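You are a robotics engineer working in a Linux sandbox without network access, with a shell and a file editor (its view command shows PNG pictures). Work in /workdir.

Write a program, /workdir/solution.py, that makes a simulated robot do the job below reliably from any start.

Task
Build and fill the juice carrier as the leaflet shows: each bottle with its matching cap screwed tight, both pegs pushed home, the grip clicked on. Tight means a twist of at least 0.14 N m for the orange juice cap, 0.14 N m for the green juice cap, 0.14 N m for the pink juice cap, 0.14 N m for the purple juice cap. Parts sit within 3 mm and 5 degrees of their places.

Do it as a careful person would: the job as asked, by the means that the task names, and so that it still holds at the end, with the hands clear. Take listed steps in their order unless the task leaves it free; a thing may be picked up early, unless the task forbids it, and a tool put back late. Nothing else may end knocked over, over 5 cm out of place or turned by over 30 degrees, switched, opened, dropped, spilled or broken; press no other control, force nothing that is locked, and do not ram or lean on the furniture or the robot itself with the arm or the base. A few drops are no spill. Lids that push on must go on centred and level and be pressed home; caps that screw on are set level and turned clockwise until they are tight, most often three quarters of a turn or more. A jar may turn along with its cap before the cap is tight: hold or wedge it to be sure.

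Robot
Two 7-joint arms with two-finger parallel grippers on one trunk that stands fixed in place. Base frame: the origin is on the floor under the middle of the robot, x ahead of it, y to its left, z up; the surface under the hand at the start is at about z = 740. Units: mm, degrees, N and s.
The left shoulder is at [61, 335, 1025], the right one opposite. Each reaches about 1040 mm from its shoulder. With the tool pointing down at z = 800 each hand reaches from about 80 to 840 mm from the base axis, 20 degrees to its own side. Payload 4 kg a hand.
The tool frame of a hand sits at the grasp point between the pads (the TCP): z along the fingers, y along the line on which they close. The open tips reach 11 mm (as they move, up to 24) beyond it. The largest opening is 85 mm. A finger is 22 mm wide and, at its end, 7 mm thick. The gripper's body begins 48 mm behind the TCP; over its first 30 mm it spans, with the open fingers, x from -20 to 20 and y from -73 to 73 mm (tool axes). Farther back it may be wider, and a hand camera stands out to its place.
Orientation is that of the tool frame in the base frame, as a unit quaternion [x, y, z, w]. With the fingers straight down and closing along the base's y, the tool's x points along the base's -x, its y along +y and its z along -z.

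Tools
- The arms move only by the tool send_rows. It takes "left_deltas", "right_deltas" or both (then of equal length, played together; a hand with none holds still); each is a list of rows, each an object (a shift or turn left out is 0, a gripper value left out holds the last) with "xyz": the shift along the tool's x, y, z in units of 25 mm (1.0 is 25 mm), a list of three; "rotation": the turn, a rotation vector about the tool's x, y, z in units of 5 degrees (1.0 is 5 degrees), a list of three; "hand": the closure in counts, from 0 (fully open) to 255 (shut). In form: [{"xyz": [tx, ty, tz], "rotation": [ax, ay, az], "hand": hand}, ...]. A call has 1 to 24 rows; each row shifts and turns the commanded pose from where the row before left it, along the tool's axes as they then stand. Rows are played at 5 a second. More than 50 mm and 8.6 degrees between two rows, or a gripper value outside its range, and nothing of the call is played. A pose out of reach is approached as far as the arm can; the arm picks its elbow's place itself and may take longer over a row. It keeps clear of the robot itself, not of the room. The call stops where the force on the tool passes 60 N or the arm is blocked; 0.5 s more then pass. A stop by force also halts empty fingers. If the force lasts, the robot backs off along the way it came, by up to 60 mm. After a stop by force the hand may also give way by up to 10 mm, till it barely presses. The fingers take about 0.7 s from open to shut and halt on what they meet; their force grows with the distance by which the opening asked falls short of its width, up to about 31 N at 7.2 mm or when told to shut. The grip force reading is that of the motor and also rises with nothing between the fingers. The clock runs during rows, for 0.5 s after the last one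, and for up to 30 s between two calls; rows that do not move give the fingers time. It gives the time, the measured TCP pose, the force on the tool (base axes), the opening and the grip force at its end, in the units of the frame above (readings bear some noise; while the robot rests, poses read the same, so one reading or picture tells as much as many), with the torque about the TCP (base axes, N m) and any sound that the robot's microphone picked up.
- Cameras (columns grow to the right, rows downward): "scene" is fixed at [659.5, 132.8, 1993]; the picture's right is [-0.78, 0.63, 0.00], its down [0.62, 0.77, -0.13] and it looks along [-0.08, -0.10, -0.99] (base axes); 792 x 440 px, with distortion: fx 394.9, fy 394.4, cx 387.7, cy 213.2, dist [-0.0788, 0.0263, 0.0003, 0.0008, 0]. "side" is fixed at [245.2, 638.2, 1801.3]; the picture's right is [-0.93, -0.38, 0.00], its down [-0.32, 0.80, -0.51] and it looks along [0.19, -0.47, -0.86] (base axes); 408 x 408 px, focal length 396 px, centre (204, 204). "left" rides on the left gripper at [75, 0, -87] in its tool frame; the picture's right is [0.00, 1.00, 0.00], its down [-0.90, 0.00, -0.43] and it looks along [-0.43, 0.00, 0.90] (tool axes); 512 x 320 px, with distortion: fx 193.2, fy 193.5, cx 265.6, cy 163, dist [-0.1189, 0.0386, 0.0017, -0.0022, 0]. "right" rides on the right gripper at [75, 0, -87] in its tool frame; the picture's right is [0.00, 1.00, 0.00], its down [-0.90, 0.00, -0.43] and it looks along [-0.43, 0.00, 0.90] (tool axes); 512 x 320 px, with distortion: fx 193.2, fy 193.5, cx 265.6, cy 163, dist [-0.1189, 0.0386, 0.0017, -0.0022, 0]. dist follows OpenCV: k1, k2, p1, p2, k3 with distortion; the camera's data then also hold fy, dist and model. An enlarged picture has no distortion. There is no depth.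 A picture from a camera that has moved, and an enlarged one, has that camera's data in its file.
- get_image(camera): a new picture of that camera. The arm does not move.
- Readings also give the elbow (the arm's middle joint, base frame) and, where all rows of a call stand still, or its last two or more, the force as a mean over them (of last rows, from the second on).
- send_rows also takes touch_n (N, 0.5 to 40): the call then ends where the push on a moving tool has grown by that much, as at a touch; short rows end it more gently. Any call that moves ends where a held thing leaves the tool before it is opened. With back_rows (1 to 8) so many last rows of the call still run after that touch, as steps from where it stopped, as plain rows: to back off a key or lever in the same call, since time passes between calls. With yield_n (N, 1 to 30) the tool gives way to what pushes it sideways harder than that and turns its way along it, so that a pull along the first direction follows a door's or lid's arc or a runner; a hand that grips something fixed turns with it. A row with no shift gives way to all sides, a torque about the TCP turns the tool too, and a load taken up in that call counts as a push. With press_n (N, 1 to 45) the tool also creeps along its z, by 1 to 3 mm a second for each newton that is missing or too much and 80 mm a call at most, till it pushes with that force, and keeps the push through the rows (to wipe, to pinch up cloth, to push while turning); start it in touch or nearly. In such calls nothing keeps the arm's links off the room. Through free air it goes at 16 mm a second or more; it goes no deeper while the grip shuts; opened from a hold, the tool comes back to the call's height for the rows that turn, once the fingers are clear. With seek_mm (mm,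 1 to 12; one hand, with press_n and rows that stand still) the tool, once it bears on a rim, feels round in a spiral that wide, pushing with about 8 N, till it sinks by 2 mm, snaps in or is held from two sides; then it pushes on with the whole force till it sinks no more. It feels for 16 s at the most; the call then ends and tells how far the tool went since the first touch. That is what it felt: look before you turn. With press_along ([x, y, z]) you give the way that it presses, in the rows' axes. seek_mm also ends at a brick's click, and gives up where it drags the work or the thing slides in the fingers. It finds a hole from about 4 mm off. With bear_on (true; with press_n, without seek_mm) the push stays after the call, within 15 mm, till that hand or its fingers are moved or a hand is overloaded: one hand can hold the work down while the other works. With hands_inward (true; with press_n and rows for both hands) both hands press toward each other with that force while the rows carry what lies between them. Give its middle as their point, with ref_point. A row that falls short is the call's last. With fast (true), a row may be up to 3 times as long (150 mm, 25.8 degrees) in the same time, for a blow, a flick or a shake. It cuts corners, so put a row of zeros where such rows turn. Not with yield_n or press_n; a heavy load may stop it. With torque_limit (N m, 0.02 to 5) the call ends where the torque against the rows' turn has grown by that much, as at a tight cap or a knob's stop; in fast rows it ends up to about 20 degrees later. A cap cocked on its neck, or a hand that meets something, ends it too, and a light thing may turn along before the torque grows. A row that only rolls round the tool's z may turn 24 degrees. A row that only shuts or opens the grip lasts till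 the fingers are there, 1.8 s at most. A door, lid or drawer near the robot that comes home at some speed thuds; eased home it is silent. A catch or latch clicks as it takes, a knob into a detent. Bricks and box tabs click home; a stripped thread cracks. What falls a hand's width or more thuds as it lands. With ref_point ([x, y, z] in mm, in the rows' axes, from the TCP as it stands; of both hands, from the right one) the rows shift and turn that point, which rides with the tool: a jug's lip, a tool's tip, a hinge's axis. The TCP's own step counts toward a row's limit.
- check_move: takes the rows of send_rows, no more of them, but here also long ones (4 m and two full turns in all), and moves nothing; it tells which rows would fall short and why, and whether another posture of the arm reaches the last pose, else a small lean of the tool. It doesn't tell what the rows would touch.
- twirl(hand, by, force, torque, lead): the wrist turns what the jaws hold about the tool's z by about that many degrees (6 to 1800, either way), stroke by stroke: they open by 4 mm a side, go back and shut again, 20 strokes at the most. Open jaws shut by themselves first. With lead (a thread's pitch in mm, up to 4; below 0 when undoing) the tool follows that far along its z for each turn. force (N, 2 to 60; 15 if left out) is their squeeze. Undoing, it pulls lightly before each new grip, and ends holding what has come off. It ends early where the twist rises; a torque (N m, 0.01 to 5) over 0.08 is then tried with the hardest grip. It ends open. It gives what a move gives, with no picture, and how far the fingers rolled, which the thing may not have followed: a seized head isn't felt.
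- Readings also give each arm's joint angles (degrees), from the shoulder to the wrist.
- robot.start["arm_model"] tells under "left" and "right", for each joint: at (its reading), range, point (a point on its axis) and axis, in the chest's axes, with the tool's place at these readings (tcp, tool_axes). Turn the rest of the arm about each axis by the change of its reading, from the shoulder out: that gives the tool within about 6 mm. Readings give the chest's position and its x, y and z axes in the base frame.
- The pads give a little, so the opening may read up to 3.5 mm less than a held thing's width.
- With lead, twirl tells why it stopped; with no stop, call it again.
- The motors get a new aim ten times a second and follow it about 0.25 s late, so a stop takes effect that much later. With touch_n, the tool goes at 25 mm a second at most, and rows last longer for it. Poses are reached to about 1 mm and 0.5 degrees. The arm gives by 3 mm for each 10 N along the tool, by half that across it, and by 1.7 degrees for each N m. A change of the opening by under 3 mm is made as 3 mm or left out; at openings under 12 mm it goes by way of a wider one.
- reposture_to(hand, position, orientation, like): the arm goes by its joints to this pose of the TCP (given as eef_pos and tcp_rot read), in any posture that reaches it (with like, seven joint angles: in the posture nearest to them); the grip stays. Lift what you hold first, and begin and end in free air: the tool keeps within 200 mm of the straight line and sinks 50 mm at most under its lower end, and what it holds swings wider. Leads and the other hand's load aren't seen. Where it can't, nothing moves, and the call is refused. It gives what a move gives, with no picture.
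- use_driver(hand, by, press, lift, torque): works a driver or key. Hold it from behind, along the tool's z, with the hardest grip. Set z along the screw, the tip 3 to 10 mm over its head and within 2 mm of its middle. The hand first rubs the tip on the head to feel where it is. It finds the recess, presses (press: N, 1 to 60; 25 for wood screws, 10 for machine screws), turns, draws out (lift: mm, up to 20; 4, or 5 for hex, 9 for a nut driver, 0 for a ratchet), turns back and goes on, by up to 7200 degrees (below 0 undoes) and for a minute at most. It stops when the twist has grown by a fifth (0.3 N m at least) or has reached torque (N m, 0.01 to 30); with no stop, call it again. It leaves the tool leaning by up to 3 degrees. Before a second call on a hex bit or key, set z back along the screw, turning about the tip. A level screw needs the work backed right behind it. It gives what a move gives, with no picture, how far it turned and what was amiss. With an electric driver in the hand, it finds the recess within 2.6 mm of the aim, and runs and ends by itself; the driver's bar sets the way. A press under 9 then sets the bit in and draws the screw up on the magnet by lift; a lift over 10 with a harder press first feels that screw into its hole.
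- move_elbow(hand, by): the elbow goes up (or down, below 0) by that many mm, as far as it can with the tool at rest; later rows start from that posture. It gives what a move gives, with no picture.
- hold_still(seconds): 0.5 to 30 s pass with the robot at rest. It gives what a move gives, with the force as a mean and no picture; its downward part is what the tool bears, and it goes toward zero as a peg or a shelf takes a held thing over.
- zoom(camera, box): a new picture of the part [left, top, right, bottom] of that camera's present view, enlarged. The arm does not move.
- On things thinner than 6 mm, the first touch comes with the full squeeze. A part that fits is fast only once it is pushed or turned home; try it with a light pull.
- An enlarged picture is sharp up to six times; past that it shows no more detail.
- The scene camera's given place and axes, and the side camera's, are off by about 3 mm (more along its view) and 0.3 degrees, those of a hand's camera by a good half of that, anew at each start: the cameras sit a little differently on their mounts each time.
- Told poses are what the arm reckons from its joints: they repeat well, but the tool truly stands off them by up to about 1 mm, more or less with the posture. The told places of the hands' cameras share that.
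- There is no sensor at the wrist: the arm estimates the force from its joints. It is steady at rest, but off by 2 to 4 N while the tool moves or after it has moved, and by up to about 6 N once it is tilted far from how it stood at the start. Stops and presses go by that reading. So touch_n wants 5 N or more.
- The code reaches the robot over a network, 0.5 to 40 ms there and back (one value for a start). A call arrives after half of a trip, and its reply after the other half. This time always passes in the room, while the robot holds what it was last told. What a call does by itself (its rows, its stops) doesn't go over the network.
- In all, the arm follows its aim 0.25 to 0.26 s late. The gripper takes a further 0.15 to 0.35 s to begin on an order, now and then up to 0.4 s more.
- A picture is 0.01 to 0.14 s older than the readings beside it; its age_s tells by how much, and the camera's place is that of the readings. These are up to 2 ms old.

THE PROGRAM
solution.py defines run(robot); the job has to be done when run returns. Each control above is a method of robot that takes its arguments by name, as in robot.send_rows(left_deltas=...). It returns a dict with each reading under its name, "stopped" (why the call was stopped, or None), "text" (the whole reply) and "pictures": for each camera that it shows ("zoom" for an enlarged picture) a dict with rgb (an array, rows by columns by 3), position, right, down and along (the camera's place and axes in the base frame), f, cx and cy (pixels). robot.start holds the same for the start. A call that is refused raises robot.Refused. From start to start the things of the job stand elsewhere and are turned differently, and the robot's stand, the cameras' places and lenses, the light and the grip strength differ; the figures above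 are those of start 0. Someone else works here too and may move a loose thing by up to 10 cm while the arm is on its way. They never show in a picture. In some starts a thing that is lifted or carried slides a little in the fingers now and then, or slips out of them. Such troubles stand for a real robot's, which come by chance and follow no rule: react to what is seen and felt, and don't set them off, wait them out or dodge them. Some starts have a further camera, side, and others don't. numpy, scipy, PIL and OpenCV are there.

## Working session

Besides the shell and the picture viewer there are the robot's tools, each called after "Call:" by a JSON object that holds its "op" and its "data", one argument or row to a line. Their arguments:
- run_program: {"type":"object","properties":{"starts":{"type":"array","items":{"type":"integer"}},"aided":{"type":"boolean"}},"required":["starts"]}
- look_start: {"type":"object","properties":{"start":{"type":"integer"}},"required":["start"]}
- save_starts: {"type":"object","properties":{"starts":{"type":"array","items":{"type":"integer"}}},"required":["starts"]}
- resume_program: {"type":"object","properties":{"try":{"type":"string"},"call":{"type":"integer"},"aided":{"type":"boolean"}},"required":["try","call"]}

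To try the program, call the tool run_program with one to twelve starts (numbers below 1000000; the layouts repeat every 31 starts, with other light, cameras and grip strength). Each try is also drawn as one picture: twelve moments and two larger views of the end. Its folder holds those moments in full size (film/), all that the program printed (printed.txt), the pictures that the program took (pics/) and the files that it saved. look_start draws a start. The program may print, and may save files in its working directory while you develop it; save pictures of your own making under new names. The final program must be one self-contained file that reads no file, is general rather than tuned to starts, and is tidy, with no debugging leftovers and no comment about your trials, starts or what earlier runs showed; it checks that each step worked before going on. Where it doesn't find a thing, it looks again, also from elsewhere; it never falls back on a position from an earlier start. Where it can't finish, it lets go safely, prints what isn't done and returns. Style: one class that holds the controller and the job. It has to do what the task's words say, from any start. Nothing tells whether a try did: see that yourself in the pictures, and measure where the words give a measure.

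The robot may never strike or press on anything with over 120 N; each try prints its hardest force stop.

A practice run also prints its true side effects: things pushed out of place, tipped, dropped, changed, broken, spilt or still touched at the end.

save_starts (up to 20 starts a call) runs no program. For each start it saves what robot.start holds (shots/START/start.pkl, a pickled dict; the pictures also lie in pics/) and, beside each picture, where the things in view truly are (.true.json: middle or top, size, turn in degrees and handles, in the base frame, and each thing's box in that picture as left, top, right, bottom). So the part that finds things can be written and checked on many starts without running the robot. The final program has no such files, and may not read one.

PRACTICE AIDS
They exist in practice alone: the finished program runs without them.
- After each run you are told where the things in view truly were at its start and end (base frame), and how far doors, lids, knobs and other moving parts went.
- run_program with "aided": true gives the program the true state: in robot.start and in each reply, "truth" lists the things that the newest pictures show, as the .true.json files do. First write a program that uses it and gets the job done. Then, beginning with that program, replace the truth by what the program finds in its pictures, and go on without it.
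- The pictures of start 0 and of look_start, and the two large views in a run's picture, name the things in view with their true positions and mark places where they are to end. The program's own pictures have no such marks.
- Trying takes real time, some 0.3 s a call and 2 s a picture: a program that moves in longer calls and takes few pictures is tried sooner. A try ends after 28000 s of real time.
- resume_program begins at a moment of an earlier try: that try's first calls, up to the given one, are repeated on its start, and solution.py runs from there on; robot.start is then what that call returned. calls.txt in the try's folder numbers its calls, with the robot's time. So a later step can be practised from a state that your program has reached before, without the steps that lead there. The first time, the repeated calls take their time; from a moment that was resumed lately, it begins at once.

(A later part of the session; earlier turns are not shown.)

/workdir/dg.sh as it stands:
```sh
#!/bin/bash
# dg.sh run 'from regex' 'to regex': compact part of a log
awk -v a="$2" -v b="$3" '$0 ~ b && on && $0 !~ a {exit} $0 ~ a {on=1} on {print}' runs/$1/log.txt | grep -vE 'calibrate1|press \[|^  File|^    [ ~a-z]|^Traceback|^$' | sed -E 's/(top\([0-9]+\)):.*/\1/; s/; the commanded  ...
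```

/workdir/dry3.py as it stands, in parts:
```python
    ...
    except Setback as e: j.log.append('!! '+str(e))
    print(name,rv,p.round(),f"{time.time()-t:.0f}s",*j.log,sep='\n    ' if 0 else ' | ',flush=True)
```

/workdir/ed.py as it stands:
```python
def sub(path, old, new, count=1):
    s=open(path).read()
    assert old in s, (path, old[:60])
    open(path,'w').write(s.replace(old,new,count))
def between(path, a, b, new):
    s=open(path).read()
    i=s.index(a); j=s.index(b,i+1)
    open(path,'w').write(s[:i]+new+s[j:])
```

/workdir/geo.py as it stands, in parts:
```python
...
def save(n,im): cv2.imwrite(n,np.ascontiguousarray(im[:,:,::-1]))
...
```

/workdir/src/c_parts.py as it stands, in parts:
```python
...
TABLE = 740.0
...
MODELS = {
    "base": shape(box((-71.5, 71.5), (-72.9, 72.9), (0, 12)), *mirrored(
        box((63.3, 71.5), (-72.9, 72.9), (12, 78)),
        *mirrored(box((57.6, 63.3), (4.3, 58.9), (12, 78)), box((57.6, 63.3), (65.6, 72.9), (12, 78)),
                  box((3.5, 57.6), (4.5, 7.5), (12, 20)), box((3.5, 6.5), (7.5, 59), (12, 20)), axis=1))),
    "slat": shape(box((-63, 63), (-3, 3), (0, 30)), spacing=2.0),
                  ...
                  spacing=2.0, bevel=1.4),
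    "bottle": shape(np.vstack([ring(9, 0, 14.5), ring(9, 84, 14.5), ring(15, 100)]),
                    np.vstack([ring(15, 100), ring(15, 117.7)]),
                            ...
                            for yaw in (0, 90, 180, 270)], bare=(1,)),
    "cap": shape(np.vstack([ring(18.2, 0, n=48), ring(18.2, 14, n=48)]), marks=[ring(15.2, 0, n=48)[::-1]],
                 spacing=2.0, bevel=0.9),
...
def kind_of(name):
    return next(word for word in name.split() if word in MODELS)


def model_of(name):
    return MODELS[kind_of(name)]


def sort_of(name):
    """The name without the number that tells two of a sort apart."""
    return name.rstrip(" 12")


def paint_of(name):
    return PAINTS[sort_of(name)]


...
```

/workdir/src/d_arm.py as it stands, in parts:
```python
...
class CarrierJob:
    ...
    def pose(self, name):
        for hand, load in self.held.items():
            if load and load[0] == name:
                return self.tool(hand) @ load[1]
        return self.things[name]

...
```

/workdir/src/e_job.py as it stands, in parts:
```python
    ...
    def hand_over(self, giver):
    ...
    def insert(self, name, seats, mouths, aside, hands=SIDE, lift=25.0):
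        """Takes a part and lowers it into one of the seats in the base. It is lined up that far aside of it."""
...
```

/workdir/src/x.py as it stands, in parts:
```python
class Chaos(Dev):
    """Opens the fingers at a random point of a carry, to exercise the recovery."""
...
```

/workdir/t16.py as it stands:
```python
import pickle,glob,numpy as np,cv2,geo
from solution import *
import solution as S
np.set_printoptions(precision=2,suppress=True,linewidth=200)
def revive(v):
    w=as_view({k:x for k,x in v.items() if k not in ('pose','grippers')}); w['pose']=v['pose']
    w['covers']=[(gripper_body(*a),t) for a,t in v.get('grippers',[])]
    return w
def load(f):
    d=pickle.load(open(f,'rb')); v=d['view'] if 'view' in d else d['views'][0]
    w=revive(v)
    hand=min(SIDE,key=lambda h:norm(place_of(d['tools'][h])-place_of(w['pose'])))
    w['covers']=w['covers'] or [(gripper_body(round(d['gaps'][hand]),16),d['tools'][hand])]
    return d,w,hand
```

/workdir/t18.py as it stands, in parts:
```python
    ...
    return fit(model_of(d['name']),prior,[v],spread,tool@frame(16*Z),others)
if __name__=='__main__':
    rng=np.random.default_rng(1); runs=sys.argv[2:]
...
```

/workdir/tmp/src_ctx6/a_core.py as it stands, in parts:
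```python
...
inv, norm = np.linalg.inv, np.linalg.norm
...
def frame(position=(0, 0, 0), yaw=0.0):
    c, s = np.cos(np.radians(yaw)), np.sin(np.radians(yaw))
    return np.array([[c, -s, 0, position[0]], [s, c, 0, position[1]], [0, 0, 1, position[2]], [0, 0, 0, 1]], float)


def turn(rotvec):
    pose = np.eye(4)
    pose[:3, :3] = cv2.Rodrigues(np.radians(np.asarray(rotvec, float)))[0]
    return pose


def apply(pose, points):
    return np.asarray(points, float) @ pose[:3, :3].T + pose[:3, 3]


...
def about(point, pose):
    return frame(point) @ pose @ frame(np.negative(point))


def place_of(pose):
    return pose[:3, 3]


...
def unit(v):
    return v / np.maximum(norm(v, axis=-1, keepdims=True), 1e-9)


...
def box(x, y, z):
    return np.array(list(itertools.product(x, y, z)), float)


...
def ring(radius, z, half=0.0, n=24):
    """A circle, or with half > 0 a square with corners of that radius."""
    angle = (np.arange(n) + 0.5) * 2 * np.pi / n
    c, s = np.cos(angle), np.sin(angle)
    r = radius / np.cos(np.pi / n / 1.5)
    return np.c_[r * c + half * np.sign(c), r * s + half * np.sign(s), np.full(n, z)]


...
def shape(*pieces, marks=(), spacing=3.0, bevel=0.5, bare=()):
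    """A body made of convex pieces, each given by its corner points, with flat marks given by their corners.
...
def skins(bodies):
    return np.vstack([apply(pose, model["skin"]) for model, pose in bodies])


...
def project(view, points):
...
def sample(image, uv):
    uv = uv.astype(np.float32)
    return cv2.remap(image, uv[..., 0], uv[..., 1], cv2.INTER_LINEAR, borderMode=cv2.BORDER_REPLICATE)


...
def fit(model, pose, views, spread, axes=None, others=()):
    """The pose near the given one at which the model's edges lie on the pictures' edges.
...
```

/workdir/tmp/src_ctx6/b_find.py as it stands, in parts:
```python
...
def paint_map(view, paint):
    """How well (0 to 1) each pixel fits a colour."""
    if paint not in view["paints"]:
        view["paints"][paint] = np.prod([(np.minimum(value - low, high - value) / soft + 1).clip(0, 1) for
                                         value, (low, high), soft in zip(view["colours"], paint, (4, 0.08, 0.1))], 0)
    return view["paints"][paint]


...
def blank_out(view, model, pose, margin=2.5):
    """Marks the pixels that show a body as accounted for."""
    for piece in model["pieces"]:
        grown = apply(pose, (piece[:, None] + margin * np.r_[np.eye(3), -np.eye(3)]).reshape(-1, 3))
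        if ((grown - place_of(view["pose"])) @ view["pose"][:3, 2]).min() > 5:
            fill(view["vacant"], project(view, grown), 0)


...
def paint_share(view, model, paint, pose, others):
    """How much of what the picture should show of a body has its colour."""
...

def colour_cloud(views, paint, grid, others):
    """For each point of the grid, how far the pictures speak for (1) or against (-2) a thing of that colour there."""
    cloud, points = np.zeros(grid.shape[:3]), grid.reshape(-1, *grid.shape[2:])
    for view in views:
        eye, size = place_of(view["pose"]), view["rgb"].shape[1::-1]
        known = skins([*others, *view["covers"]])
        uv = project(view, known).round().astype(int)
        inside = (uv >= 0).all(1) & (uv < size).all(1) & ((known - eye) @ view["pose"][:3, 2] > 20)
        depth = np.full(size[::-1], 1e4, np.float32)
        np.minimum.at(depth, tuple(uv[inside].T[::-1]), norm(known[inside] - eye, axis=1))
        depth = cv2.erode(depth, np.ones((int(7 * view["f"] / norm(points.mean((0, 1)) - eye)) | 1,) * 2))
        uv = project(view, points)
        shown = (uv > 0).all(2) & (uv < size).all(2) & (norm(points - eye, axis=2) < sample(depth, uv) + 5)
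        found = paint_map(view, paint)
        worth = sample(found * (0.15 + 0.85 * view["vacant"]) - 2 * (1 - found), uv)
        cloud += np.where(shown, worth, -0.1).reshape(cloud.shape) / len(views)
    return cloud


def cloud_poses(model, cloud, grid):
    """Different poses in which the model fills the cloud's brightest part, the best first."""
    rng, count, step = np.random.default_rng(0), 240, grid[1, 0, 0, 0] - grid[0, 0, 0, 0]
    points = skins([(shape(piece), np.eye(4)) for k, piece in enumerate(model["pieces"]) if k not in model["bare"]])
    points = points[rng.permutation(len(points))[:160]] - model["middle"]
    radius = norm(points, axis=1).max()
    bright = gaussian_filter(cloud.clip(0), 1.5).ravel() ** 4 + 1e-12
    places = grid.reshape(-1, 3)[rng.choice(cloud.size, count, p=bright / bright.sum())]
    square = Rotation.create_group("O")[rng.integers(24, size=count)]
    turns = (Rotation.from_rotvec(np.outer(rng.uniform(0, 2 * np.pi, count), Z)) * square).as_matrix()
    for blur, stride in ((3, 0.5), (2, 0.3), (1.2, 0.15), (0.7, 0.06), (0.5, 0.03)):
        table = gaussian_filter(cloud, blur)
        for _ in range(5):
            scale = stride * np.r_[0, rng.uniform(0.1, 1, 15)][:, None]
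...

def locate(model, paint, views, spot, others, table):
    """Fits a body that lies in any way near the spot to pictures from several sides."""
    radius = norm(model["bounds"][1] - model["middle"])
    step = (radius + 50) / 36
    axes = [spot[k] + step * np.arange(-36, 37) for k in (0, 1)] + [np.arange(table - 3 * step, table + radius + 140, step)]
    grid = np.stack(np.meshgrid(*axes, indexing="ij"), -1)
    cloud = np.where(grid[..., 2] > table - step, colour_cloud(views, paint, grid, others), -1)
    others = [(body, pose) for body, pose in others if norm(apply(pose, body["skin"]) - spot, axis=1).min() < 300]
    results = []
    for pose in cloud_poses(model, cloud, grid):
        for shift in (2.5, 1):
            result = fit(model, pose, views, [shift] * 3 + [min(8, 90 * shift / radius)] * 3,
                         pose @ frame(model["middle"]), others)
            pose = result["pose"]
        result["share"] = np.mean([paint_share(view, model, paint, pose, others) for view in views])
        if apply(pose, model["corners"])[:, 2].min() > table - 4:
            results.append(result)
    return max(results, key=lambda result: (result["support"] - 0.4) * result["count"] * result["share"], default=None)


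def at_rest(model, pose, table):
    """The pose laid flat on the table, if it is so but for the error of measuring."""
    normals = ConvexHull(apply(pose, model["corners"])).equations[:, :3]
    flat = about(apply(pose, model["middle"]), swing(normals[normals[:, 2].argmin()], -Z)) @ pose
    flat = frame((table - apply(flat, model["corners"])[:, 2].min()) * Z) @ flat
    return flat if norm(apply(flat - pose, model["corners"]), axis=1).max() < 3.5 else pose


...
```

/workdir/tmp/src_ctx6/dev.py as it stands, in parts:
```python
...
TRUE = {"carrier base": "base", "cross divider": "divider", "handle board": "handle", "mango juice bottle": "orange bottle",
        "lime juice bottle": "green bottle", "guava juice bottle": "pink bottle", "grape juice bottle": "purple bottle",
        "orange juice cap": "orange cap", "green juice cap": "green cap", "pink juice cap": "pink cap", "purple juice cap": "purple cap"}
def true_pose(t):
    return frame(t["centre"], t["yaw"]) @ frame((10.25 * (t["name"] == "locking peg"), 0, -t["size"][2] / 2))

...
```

View /workdir/tmp/a.png

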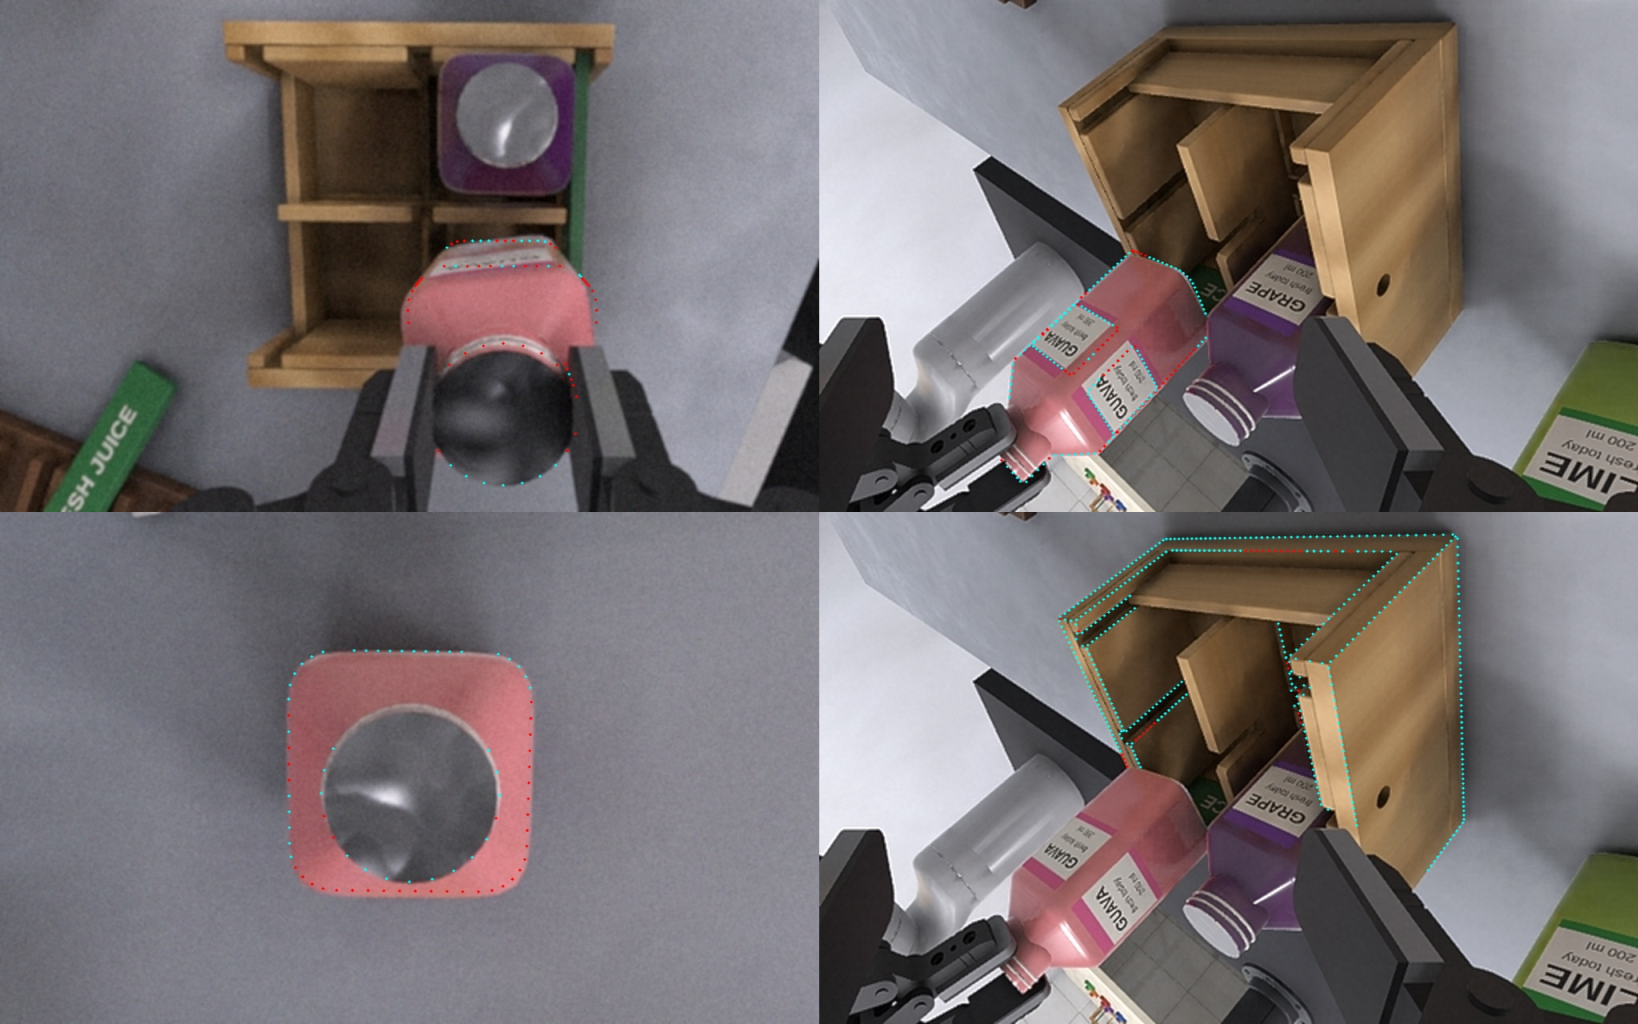

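```bash
cd /workdir
python3 -c "
import cv2,glob,numpy as np
g=lambda d,k: cv2.imread(glob.glob(f'runs/035_start{d}/f{k:03d}_*.jpg')[0])
cv2.imwrite('tmp/a.png',cv2.resize(np.vstack([g(4,53),g(4,56),g(2,104),g(4,189)]),None,fx=0.55,fy=0.55,interpolation=cv2.INTER_AREA))"
```

```text
(no output)
```

View /workdir/tmp/a.png

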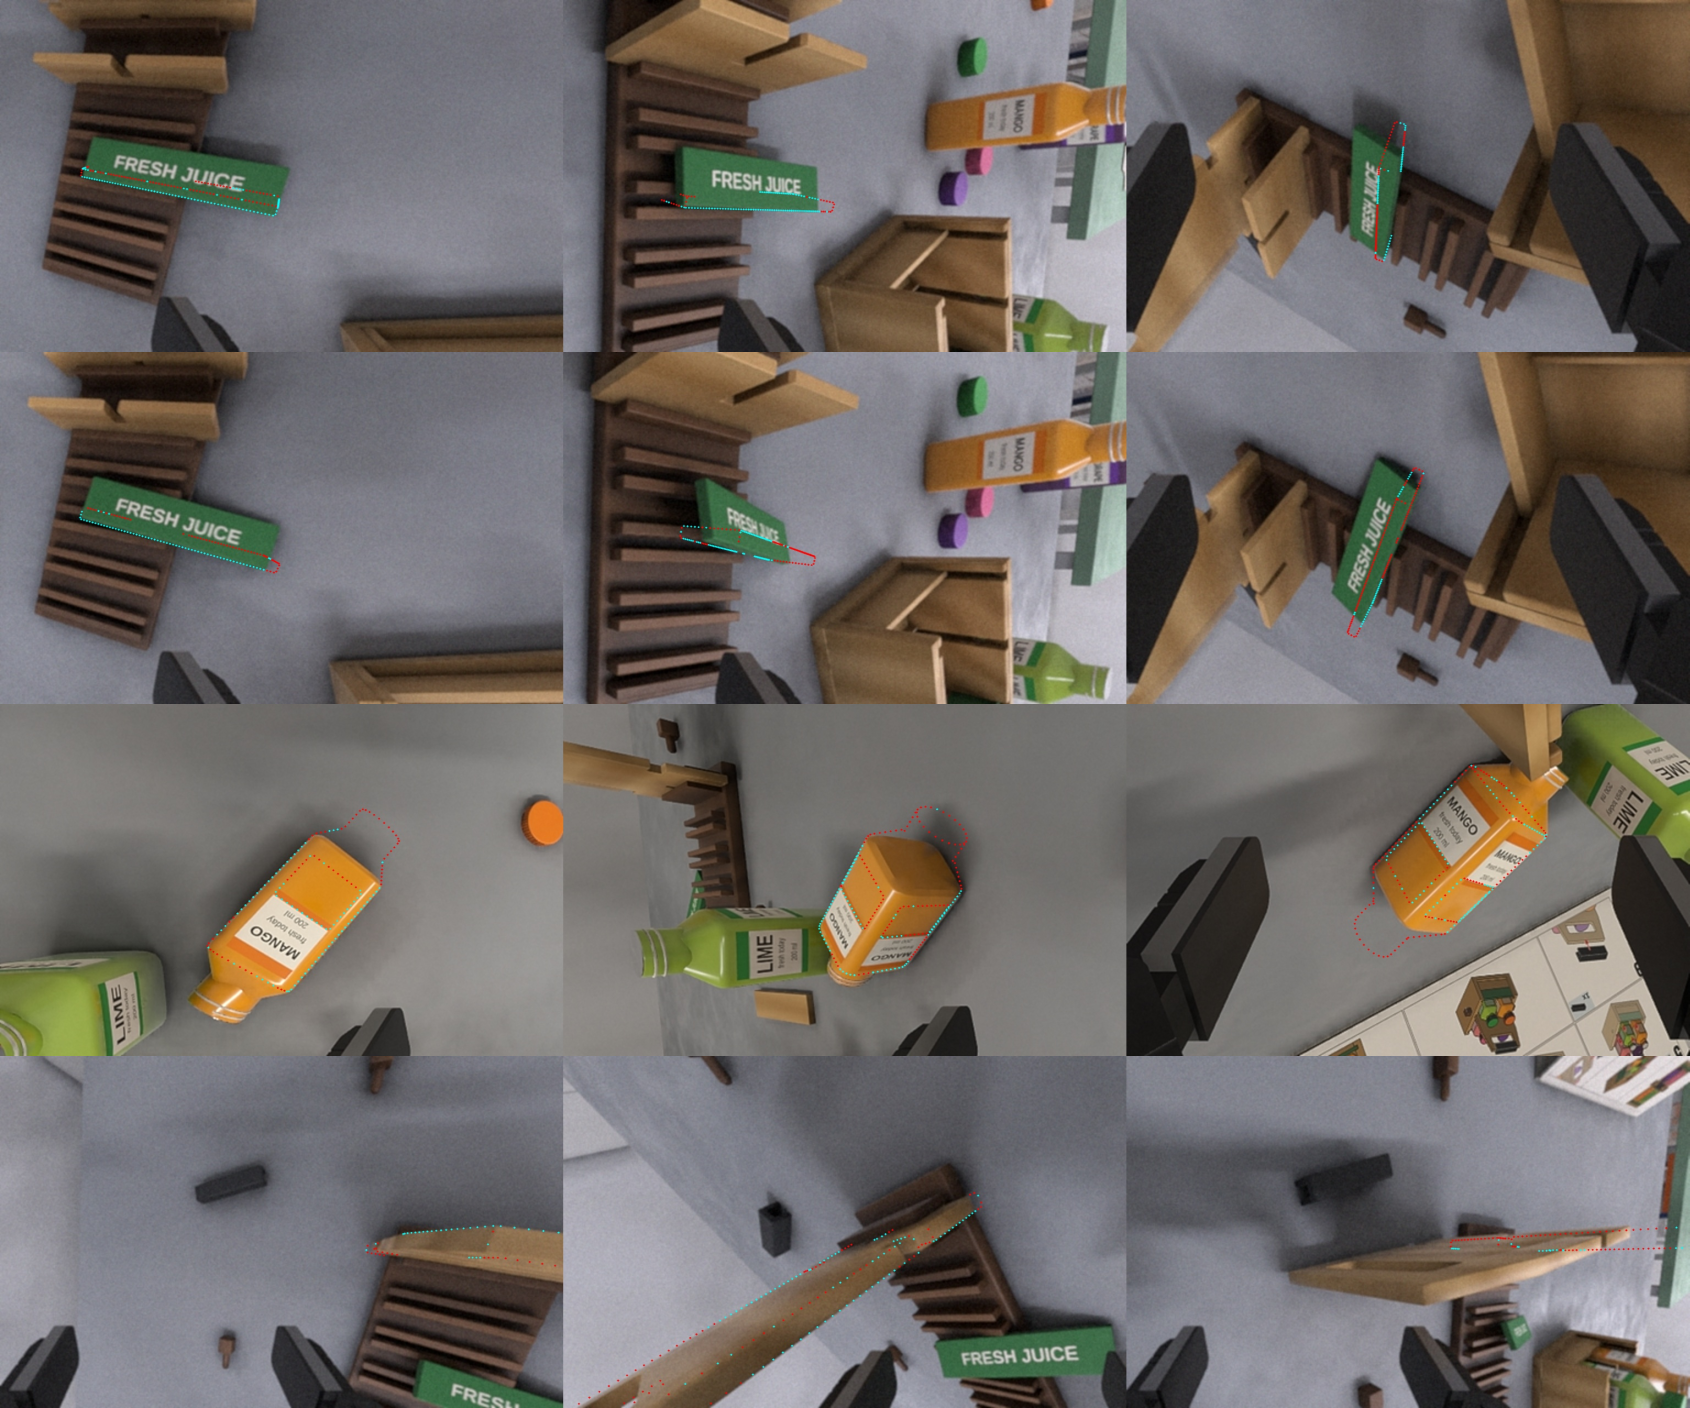

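```bash
cd /workdir && cat > hunts.py <<'EOF'
import sys,glob,pickle,time,os
os.environ['OMP_NUM_THREADS']='1'; os.environ['OPENBLAS_NUM_THREADS']='1'
from t16 import *
from multiprocessing import Pool
REV={v:k for k,v in TRUE.items()}
def cases():
    out=[]
    for f in sorted(glob.glob('runs/03[4-9]_*/f*_hunt_*.jpg')+glob.glob('runs/04*_*/f*_hunt_*.jpg')):
        out.append(f[:f.index('_hunt_')]+'.pkl')
    return out
def one(f):
    cv2.setNumThreads(1)
    d=pickle.load(open(f,'rb')); name=d['name']; views=[revive(v) for v in d['views']]
    tn=REV.get(name) or {'peg':'locking peg'}.get(kind_of(name),sort_of(name))
    tr=[np.array(t['centre'],float) for t in d['truth'] if t['name']==tn]
    near=min(tr,key=lambda c:norm(c-d['spot'])) if tr else None
    for v in views:
        for o,p in d['things'].items():
            if paint_of(o)==paint_of(name): blank_out(v,model_of(o),p)
    t=time.time()
    r=locate(model_of(name),paint_of(name),views,d['spot'],[(model_of(o),p) for o,p in d['things'].items()],TABLE)
    s=f"{f[5:]:24s} {name:14s} off {norm(near[:2]-d['spot'][:2]) if tr else -1:4.0f} "
    if r:
        mid=apply(r['pose'],model_of(name)['middle'])
        s+=f"sup {r['support']:.2f}/{r['count']:4d} col {r['share']:.2f} err {norm(mid-near) if tr else -1:5.1f} up {r['pose'][2,:3].round(2)}"
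    return s+f" {time.time()-t:.0f}s"
if __name__=='__main__':
    C=[c for c in cases() if all(a in c for a in sys.argv[1:])]
    with Pool(2) as p:
        for s in p.imap(one,C): print(s,flush=True)
EOF
cat > tmp/b1.py <<'EOF'
import sys; sys.path.insert(0,'/workdir')
from t16 import *
# rectified side faces of bottles in hunts whose pose was right
rows=[]
for f in ['runs/035_start2/f083.pkl','runs/035_start4/f094.pkl','runs/035_start4/f108.pkl']:
    d=pickle.load(open(f,'rb')); pose=d['new']; ims=[]
    for v in d['views']:
        v=revive(v); eye=apply(inv(pose),place_of(v['pose']))
        yaw=max((0,90,180,270),key=lambda y:unit(eye-60*Z)@frame(yaw=y)[:3,0]); P=pose@frame(yaw=yaw)
        if unit(eye-60*Z)@frame(yaw=yaw)[:3,0]<0.45: continue
        y,z=np.meshgrid(np.arange(-30,30,.2),np.arange(100,-5,-.2))
        im=sample(v['rgb'],project(v,apply(P,np.dstack([np.full_like(y,24),y,z])))).copy()
        for k in range(0,100,10): im[int((100-k)*5),:12]=255; cv2.putText(im,str(k),(14,int((100-k)*5)+4),0,.4,(255,255,255))
        for k in (-24,-15,15,24): im[:14,int((k+30)*5)]=255; im[-14:,int((k+30)*5)]=255
        rows.append(im)
geo.save('tmp/a.png',np.hstack(rows))
EOF
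python3 tmp/b1.py
```

```text
(no output)
```

View /workdir/tmp/a.png

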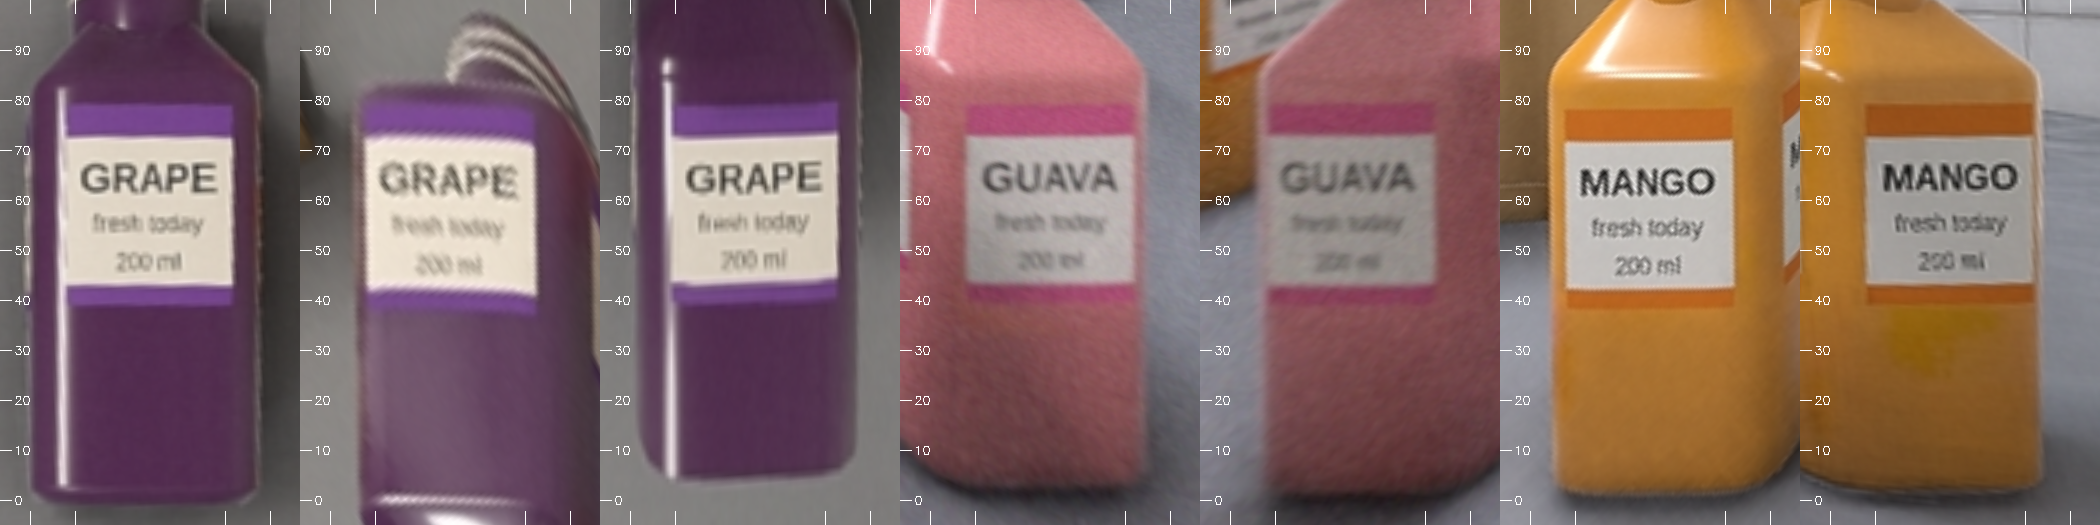

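```bash
cd /workdir && cat > tmp/b2.py <<'EOF'
import sys,os; sys.path.insert(0,'/workdir')
os.environ['OMP_NUM_THREADS']='1'; os.environ['OPENBLAS_NUM_THREADS']='1'
from t16 import *
from multiprocessing import Pool
cv2.setNumThreads(1)
D=[]
for j in sorted(glob.glob('runs/03[45]_*/f*_bottle.jpg')):
    d=pickle.load(open(j[:j.index('/f')+5]+'.pkl','rb'))
    if 'hunt' in j or d['new'] is None: continue
    if len(d['views'])==2 or (d['name'] not in [h and h[0] for h in d['held'].values()] and d['new'][2,3]<745):
        d['views']=[revive(v) for v in d['views']]; d['kind']='in' if len(d['views'])==1 else 'ld' if d['name'] not in d['things'] else 'mf'
        d['others']=[(model_of(o),p) for o,p in d['things'].items() if o!=d['name'] and norm(p[:3,3]-d['new'][:3,3])<200]; D.append(d)
D=D[::2]
def se(a,p,z,n=32):
    t=(np.arange(n)+.5)*2*np.pi/n; c,s=np.cos(t),np.sin(t); r=a/(abs(c)**p+abs(s)**p)**(1/p)
    return np.c_[r*c,r*s,np.full(n,z)]
def mk(a=24,p=5,sh=84,ch=2,nk=15,top=117.7,n0=100,old=0):
    if old: return MODELS['bottle']
    return shape(np.vstack([se(a-ch,p,0),se(a,p,ch+.01),se(a,p,sh),ring(nk,n0)]),np.vstack([ring(nk,n0),ring(nk,top)]),
      marks=[apply(frame(yaw=y),box((a+.1,),(-16.7,16.7),(43,73))[[0,2,3,1]]) for y in (0,90,180,270)],bare=(1,))
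def ev(k):
    m=mk(**k); R={'in':[],'ld':[],'mf':[]}
    for d in D:
        r=fit(m,d['new'],d['views'],(1,1,1,.05,.05,1) if d['kind']=='in' else (1,1,1,.7,.7,1),None,d['others']); R[d['kind']].append((r['support'],r['count']))
    return str(k)+' '+' '.join(f"{q} {np.mean(v,0)[0]:.3f}/{np.mean(v,0)[1]:.0f}" for q,v in R.items())
print(len(D))
with Pool(2) as P:
    for s in P.imap(ev,eval(sys.argv[1])): print(s,flush=True)
EOF
time python3 tmp/b2.py "[dict(old=1),{},dict(p=4),dict(p=6),dict(a=23.5),dict(a=24.4),dict(sh=82.5),dict(sh=85.5),dict(ch=1),dict(ch=3),dict(nk=14.5),dict(nk=15.5)]"
```

```text
24
{'old': 1} in 0.661/154 ld 0.702/326 mf 0.684/252
{} in 0.575/129 ld 0.703/299 mf 0.673/231
{'p': 4} in 0.489/130 ld 0.620/295 mf 0.610/232
{'p': 6} in 0.657/136 ld 0.702/303 mf 0.762/233
{'a': 23.5} in 0.535/129 ld 0.640/297 mf 0.612/232
{'a': 24.4} in 0.614/137 ld 0.699/302 mf 0.706/229
{'sh': 82.5} in 0.580/127 ld 0.697/295 mf 0.634/229
{'sh': 85.5} in 0.578/130 ld 0.696/297 mf 0.666/230
{'ch': 1} in 0.571/129 ld 0.703/298 mf 0.663/231
{'ch': 3} in 0.577/128 ld 0.696/295 mf 0.661/229
{'nk': 14.5} in 0.589/130 ld 0.700/300 mf 0.643/230
{'nk': 15.5} in 0.554/129 ld 0.682/294 mf 0.629/226
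real	0m9.790s
user	0m15.377s
sys	0m0.781s
```

```bash
cd /workdir && python3 - <<'EOF'
s=open('tmp/b2.py').read()
s=s.replace("def mk(a=24,p=5,sh=84,ch=2,nk=15,top=117.7,n0=100,old=0):","def mk(a=24,p=6,sh=84,ch=2,nk=15,top=117.7,n0=100,old=0,r=0,n=32,la=0.1):\n    se=(lambda a,p,z: ring(r,z,a-r,n)) if r else (lambda a,p,z: SE(a,p,z,n))").replace("def se(a,p,z,n=32):","def SE(a,p,z,n=32):").replace("a+.1,","a+la,")
open('tmp/b2.py','w').write(s)
EOF
python3 tmp/b2.py "[dict(p=7),dict(p=8),dict(a=24.3),dict(a=24.3,p=7),dict(n=48),dict(r=9),dict(r=8),dict(r=10),dict(r=11),dict(r=10,a=24.3),dict(r=9,nk=14.7),dict(r=9,la=-.4),dict(r=9,la=.5),dict(r=9,top=118.3),dict(r=9,top=117),dict(r=9,n0=98),dict(r=9,n0=102),dict(r=9,sh=85.5),dict(r=9,sh=83),dict(r=9,ch=1)]"
```

```text
24
{'p': 7} in 0.610/136 ld 0.673/304 mf 0.771/235
{'p': 8} in 0.528/137 ld 0.632/304 mf 0.754/235
{'a': 24.3} in 0.587/137 ld 0.682/303 mf 0.749/235
{'a': 24.3, 'p': 7} in 0.472/137 ld 0.614/304 mf 0.729/235
{'n': 48} in 0.665/142 ld 0.708/313 mf 0.775/238
{'r': 9} in 0.584/161 ld 0.671/331 mf 0.799/256
{'r': 8} in 0.484/166 ld 0.638/332 mf 0.739/259
{'r': 10} in 0.664/157 ld 0.691/326 mf 0.792/252
{'r': 11} in 0.643/157 ld 0.702/327 mf 0.693/254
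{'r': 10, 'a': 24.3} in 0.547/162 ld 0.674/329 mf 0.758/257
{'r': 9, 'nk': 14.7} in 0.617/163 ld 0.681/332 mf 0.782/256
{'r': 9, 'la': -0.4} in 0.522/161 ld 0.663/331 mf 0.795/256
{'r': 9, 'la': 0.5} in 0.609/161 ld 0.677/330 mf 0.736/255
{'r': 9, 'top': 118.3} in 0.580/162 ld 0.667/332 mf 0.738/259
{'r': 9, 'top': 117} in 0.607/163 ld 0.673/331 mf 0.797/257
{'r': 9, 'n0': 98} in 0.590/163 ld 0.662/331 mf 0.778/259
{'r': 9, 'n0': 102} in 0.600/162 ld 0.668/330 mf 0.783/256
{'r': 9, 'sh': 85.5} in 0.529/164 ld 0.659/330 mf 0.790/257
{'r': 9, 'sh': 83} in 0.638/159 ld 0.676/327 mf 0.781/254
{'r': 9, 'ch': 1} in 0.583/161 ld 0.668/330 mf 0.793/255
```

```bash
cd /workdir && python3 tmp/b2.py "[dict(r=10,a=a,nk=nk,top=117.4,sh=sh,ch=1.5,la=24.1-a) for a in (23.7,24) for nk in (14.5,14.8) for sh in (82.5,83.5)]"
```

```text
24
{'r': 10, 'a': 23.7, 'nk': 14.5, 'top': 117.4, 'sh': 82.5, 'ch': 1.5, 'la': 0.40000000000000213} in 0.644/156 ld 0.701/324 mf 0.642/252
{'r': 10, 'a': 23.7, 'nk': 14.5, 'top': 117.4, 'sh': 83.5, 'ch': 1.5, 'la': 0.40000000000000213} in 0.666/158 ld 0.702/328 mf 0.665/257
{'r': 10, 'a': 23.7, 'nk': 14.8, 'top': 117.4, 'sh': 82.5, 'ch': 1.5, 'la': 0.40000000000000213} in 0.648/155 ld 0.716/323 mf 0.657/254
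{'r': 10, 'a': 23.7, 'nk': 14.8, 'top': 117.4, 'sh': 83.5, 'ch': 1.5, 'la': 0.40000000000000213} in 0.682/157 ld 0.719/327 mf 0.683/256
{'r': 10, 'a': 24, 'nk': 14.5, 'top': 117.4, 'sh': 82.5, 'ch': 1.5, 'la': 0.10000000000000142} in 0.685/157 ld 0.691/325 mf 0.739/250
{'r': 10, 'a': 24, 'nk': 14.5, 'top': 117.4, 'sh': 83.5, 'ch': 1.5, 'la': 0.10000000000000142} in 0.684/159 ld 0.700/328 mf 0.774/252
{'r': 10, 'a': 24, 'nk': 14.8, 'top': 117.4, 'sh': 82.5, 'ch': 1.5, 'la': 0.10000000000000142} in 0.706/156 ld 0.695/324 mf 0.768/250
{'r': 10, 'a': 24, 'nk': 14.8, 'top': 117.4, 'sh': 83.5, 'ch': 1.5, 'la': 0.10000000000000142} in 0.695/158 ld 0.706/328 mf 0.783/252
```

```bash
cd /workdir && cat > tmp/e1.py <<'EOF'
import sys; sys.path.insert(0,'/workdir')
from ed import *
A='src/a_core.py'; B='src/b_find.py'; D='src/d_arm.py'; E='src/e_job.py'; C='src/c_parts.py'
between(C,'    "bottle": shape(','    "cap": shape(','''    "bottle": shape(np.vstack([ring(10, 0, 12.5, 32), ring(10, 1.5, 14, 32), ring(10, 83.5, 14, 32), ring(14.85, 100)]),
                    np.vstack([ring(14.85, 100), ring(14.85, 117.4)]),
                    marks=[apply(frame(yaw=yaw), box((24.1,), (-16.7, 16.7), (43, 73))[[0, 2, 3, 1]])
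                           for yaw in (0, 90, 180, 270)], bare=(1,)),
''')
between(B,'def colour_cloud(','def cloud_poses(','''def colour_cloud(views, paint, grid, others, holes):
    """For each point of the grid, how far the pictures speak for (1) or against (-2) a thing of that colour there.

    Holes in the colour up to that size (mm), as print and labels leave them, count as coloured.
    """
    cloud, points = np.zeros(grid.shape[:3]), grid.reshape(-1, *grid.shape[2:])
    for view in views:
        eye, size = place_of(view["pose"]), view["rgb"].shape[1::-1]
        scale = view["f"] / norm(points.mean((0, 1)) - eye)
        known = skins([*others, *view["covers"]])
        uv = project(view, known).round().astype(int)
        inside = (uv >= 0).all(1) & (uv < size).all(1) & ((known - eye) @ view["pose"][:3, 2] > 20)
        depth = np.full(size[::-1], 1e4, np.float32)
        np.minimum.at(depth, tuple(uv[inside].T[::-1]), norm(known[inside] - eye, axis=1))
        depth = cv2.erode(depth, np.ones((int(7 * scale) | 1,) * 2))
        uv = project(view, points)
        shown = (uv > 0).all(2) & (uv < size).all(2) & (norm(points - eye, axis=2) < sample(depth, uv) + 5)
        found = paint_map(view, paint)
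        own = cv2.morphologyEx(found * view["vacant"], cv2.MORPH_OPEN, np.ones((5, 5)))
        filled = cv2.morphologyEx(own, cv2.MORPH_CLOSE, np.ones((int(holes * scale) | 1,) * 2))
        worth = np.max([3 * own - 2, 2.6 * filled - 2, 2.15 * found - 2], 0)
        cloud += np.where(shown, sample(worth, uv), -0.1).reshape(cloud.shape) / len(views)
    return cloud


''')
sub(B,'''    points = skins([(shape(piece), np.eye(4)) for k, piece in enumerate(model["pieces"]) if k not in model["bare"]])
    points = points[rng.permutation(len(points))[:160]] - model["middle"]
''','''    points = rng.permutation(model["skin"])[:160] - model["middle"]
''')
between(B,'def locate(','def at_rest(','''def can_lie(model, pose, others, table):
    """Whether a body at that pose touches the table or another body, and is sunk in neither."""
    points = apply(pose, model["skin"])
    depths = [points[:, 2] - table]
    for body, place in others:
        local = apply(inv(place), points)
        depths += [(local @ planes[:, :3].T + planes[:, 3]).max(1) for planes in body["planes"]]
    depths = np.min(depths, 0)
    return depths.min() < 6 and points[:, 2].min() > table - 4 and (depths < -2).mean() < 0.06


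def locate(model, paint, views, spot, others, table):
    """Fits a body that lies in any way near the spot to pictures from several sides."""
    radius = norm(model["bounds"][1] - model["middle"])
    step = (radius + 50) / 36
    across, heights = step * np.arange(-36, 37), np.arange(table - 3 * step, table + radius + 140, step)
    grid = np.stack(np.meshgrid(spot[0] + across, spot[1] + across, heights, indexing="ij"), -1)
    cloud = np.where(grid[..., 2] > table - step, colour_cloud(views, paint, grid, others, 0.65 * radius), -1)
    others = [(body, pose) for body, pose in others if norm(apply(pose, body["skin"]) - spot, axis=1).min() < 300]

    def refined(pose):
        for shift in (2.5, 1):
            result = fit(model, pose, views, [shift] * 3 + [min(8, 90 * shift / radius)] * 3,
                         pose @ frame(model["middle"]), others)
            pose = result["pose"]
        result["share"] = np.mean([paint_share(view, model, paint, pose, others) for view in views])
        result["merit"] = (result["support"] - 0.35) * result["count"] * result["share"]
        return result

    results = [refined(pose) for pose in cloud_poses(model, cloud, grid)]
    first = max(results, key=lambda result: result["merit"])["pose"]
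    results += [refined(first @ about(model["middle"], turn(rotvec))) for rotvec in (90 * X, 180 * X, 270 * X, 180 * Z)]
    return max((result for result in results if can_lie(model, result["pose"], others, table)),
               key=lambda result: result["merit"], default=None)


''')
EOF
python3 tmp/e1.py && ./build.sh dev.py x.py && time python3 hunts.py
```

```text
ok 0.9
034_start0/f023.pkl      green slat 1   off   18 sup 0.77/ 642 col 0.92 err   1.2 up [-0.    1.    0.01] 5s
034_start0/f030.pkl      pink cap       off    7 sup 0.61/ 358 col 0.82 err   0.5 up [ 0. -0. -1.] 4s
034_start0/f038.pkl      pink bottle    off   36 sup 0.78/ 523 col 0.79 err   0.9 up [-0.01  1.    0.  ] 4s
034_start0/f044.pkl      plain slat 1   off    9 sup 0.85/ 615 col 0.99 err   0.7 up [-0.   -0.01 -1.  ] 5s
034_start0/f048.pkl      grip           off   -1 sup 0.89/ 409 col 0.85 err  -1.0 up [-0.    0.01  1.  ] 6s
034_start0/f053.pkl      divider        off   16 sup 0.82/ 785 col 0.99 err   1.1 up [ 0.   -1.   -0.01] 6s
034_start0/f060.pkl      peg 1          off    8  2s
034_start0/f064.pkl      green cap      off  225 sup 0.64/ 358 col 0.97 err 225.4 up [-0. -0. -1.] 4s
034_start6/f137.pkl      peg 1          off   12 sup 0.70/ 322 col 0.96 err   0.4 up [0.   0.01 1.  ] 5s
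035_start2/f022.pkl      plain slat 1   off    4 sup 0.85/ 616 col 1.00 err   0.8 up [ 0.    1.   -0.01] 6s
035_start2/f025.pkl      green slat 1   off   16 sup 0.87/ 598 col 0.89 err   0.9 up [0.   1.   0.01] 5s
035_start2/f026.pkl      plain slat 1   off    4 sup 0.86/ 611 col 1.00 err   0.9 up [ 0.   -1.    0.01] 6s
035_start2/f032.pkl      plain slat 1   off    4 sup 0.86/ 624 col 1.00 err   0.6 up [ 0.    1.   -0.01] 6s
035_start2/f048.pkl      green slat 1   off   14 sup 0.88/ 600 col 0.89 err   0.8 up [ 0.    1.   -0.01] 5s
035_start2/f054.pkl      green slat 1   off   15 sup 0.87/ 605 col 0.89 err   0.9 up [-0.    1.    0.02] 5s
035_start2/f057.pkl      green slat 1   off    9 sup 0.76/ 615 col 0.90 err   1.2 up [0.   1.   0.01] 5s
035_start2/f082.pkl      purple bottle  off   40 sup 0.65/ 528 col 0.72 err   1.4 up [-0.  1. -0.] 6s
035_start2/f083.pkl      purple bottle  off   66 sup 0.59/ 564 col 0.69 err   0.5 up [ 1.   -0.01 -0.01] 5s
035_start2/f104.pkl      orange bottle  off   31 sup 0.61/ 566 col 0.79 err   1.6 up [1.   0.01 0.  ] 5s
035_start2/f105.pkl      orange bottle  off   55 sup 0.63/ 494 col 0.80 err   1.5 up [ 1.    0.01 -0.  ] 5s
035_start2/f106.pkl      orange bottle  off  244  6s
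035_start2/f107.pkl      orange bottle  off   88 sup 0.71/ 483 col 0.68 err   1.6 up [-1.   -0.01  0.01] 6s
035_start2/f110.pkl      orange bottle  off   31 sup 0.63/ 566 col 0.80 err   1.3 up [-1.    0.02  0.01] 5s
035_start2/f111.pkl      orange bottle  off   32 sup 0.58/ 516 col 0.81 err   1.6 up [ 1.    0.02 -0.  ] 5s
035_start2/f134.pkl      purple cap     off   -1 sup 0.71/ 213 col 1.00 err  -1.0 up [-0.    0.01  1.  ] 4s
035_start2/f144.pkl      pink cap       off    6 sup 0.75/ 358 col 0.80 err   0.9 up [-0.01  0.02 -1.  ] 4s
035_start2/f158.pkl      orange cap     off    3 sup 0.76/ 213 col 0.99 err   0.9 up [ 0. -0.  1.] 4s
035_start2/f186.pkl      peg 1          off   11 sup 0.52/ 305 col 0.96 err  56.6 up [ 0.51 -0.45 -0.73] 4s
035_start2/f187.pkl      peg 1          off   75  3s
035_start2/f190.pkl      peg 2          off    6 sup 0.95/ 261 col 0.97 err   0.6 up [-0.01  0.02 -1.  ] 5s
035_start2/f191.pkl      peg 1          off    6 sup 0.79/ 295 col 0.58 err   0.7 up [ 0.  1. -0.] 4s
035_start4/f020.pkl      plain slat 1   off    6 sup 0.95/ 537 col 0.99 err   1.1 up [-0.    0.02  1.  ] 5s
035_start4/f039.pkl      green slat 1   off   12 sup 0.80/ 614 col 0.84 err   1.5 up [-0.   -0.02  1.  ] 5s
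035_start4/f042.pkl      green slat 1   off   12 sup 0.76/ 583 col 0.83 err   1.0 up [-0.   -0.03  1.  ] 5s
035_start4/f053.pkl      green slat 2   off   40 sup 0.84/ 579 col 0.85 err   1.0 up [ 0.02 -1.    0.09] 6s
035_start4/f056.pkl      green slat 2   off   40 sup 0.67/ 711 col 0.85 err   1.1 up [ 0.29 -0.92  0.26] 6s
035_start4/f057.pkl      green slat 2   off   17 sup 0.73/ 575 col 0.86 err   0.8 up [ 0.29  0.94 -0.19] 6s
035_start4/f059.pkl      green slat 2   off   43 sup 0.66/ 711 col 0.86 err   1.1 up [-0.29  0.93  0.23] 6s
035_start4/f094.pkl      pink bottle    off    2 sup 0.74/ 523 col 0.68 err   1.0 up [-0.   -0.01  1.  ] 6s
035_start4/f108.pkl      orange bottle  off    2 sup 0.60/ 503 col 0.70 err   1.4 up [-0. -0.  1.] 6s
035_start4/f127.pkl      purple cap     off   -1 sup 0.70/ 214 col 0.98 err  -1.0 up [-0.03  0.01  1.  ] 5s
035_start4/f137.pkl      pink cap       off    7 sup 0.62/ 358 col 0.86 err   0.4 up [-0.03 -0.01 -1.  ] 4s
035_start4/f142.pkl      pink cap       off    7 sup 0.73/ 358 col 0.72 err   1.3 up [-0.01 -0.   -1.  ] 4s
035_start4/f160.pkl      orange cap     off   16  3s
035_start4/f162.pkl      orange cap     off   16  3s
035_start4/f164.pkl      orange cap     off   16  3s
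035_start4/f168.pkl      green cap      off    3 sup 0.62/ 214 col 1.00 err   0.8 up [0.01 0.02 1.  ] 5s
035_start4/f189.pkl      handle         off   93 sup 0.50/ 314 col 0.87 err   8.0 up [0.05 0.   1.  ] 5s
035_start4/f190.pkl      handle         off    2  6s
035_start4/f194.pkl      handle         off   32  6s
035_start4/f195.pkl      handle         off   34 sup 0.84/1019 col 0.96 err  79.6 up [ 0.01 -0.98  0.21] 6s
035_start4/f200.pkl      handle         off   19 sup 0.86/1090 col 0.97 err   0.8 up [-0.   -0.98  0.2 ] 6s
real	2m10.551s
user	4m10.293s
sys	0m2.569s
```

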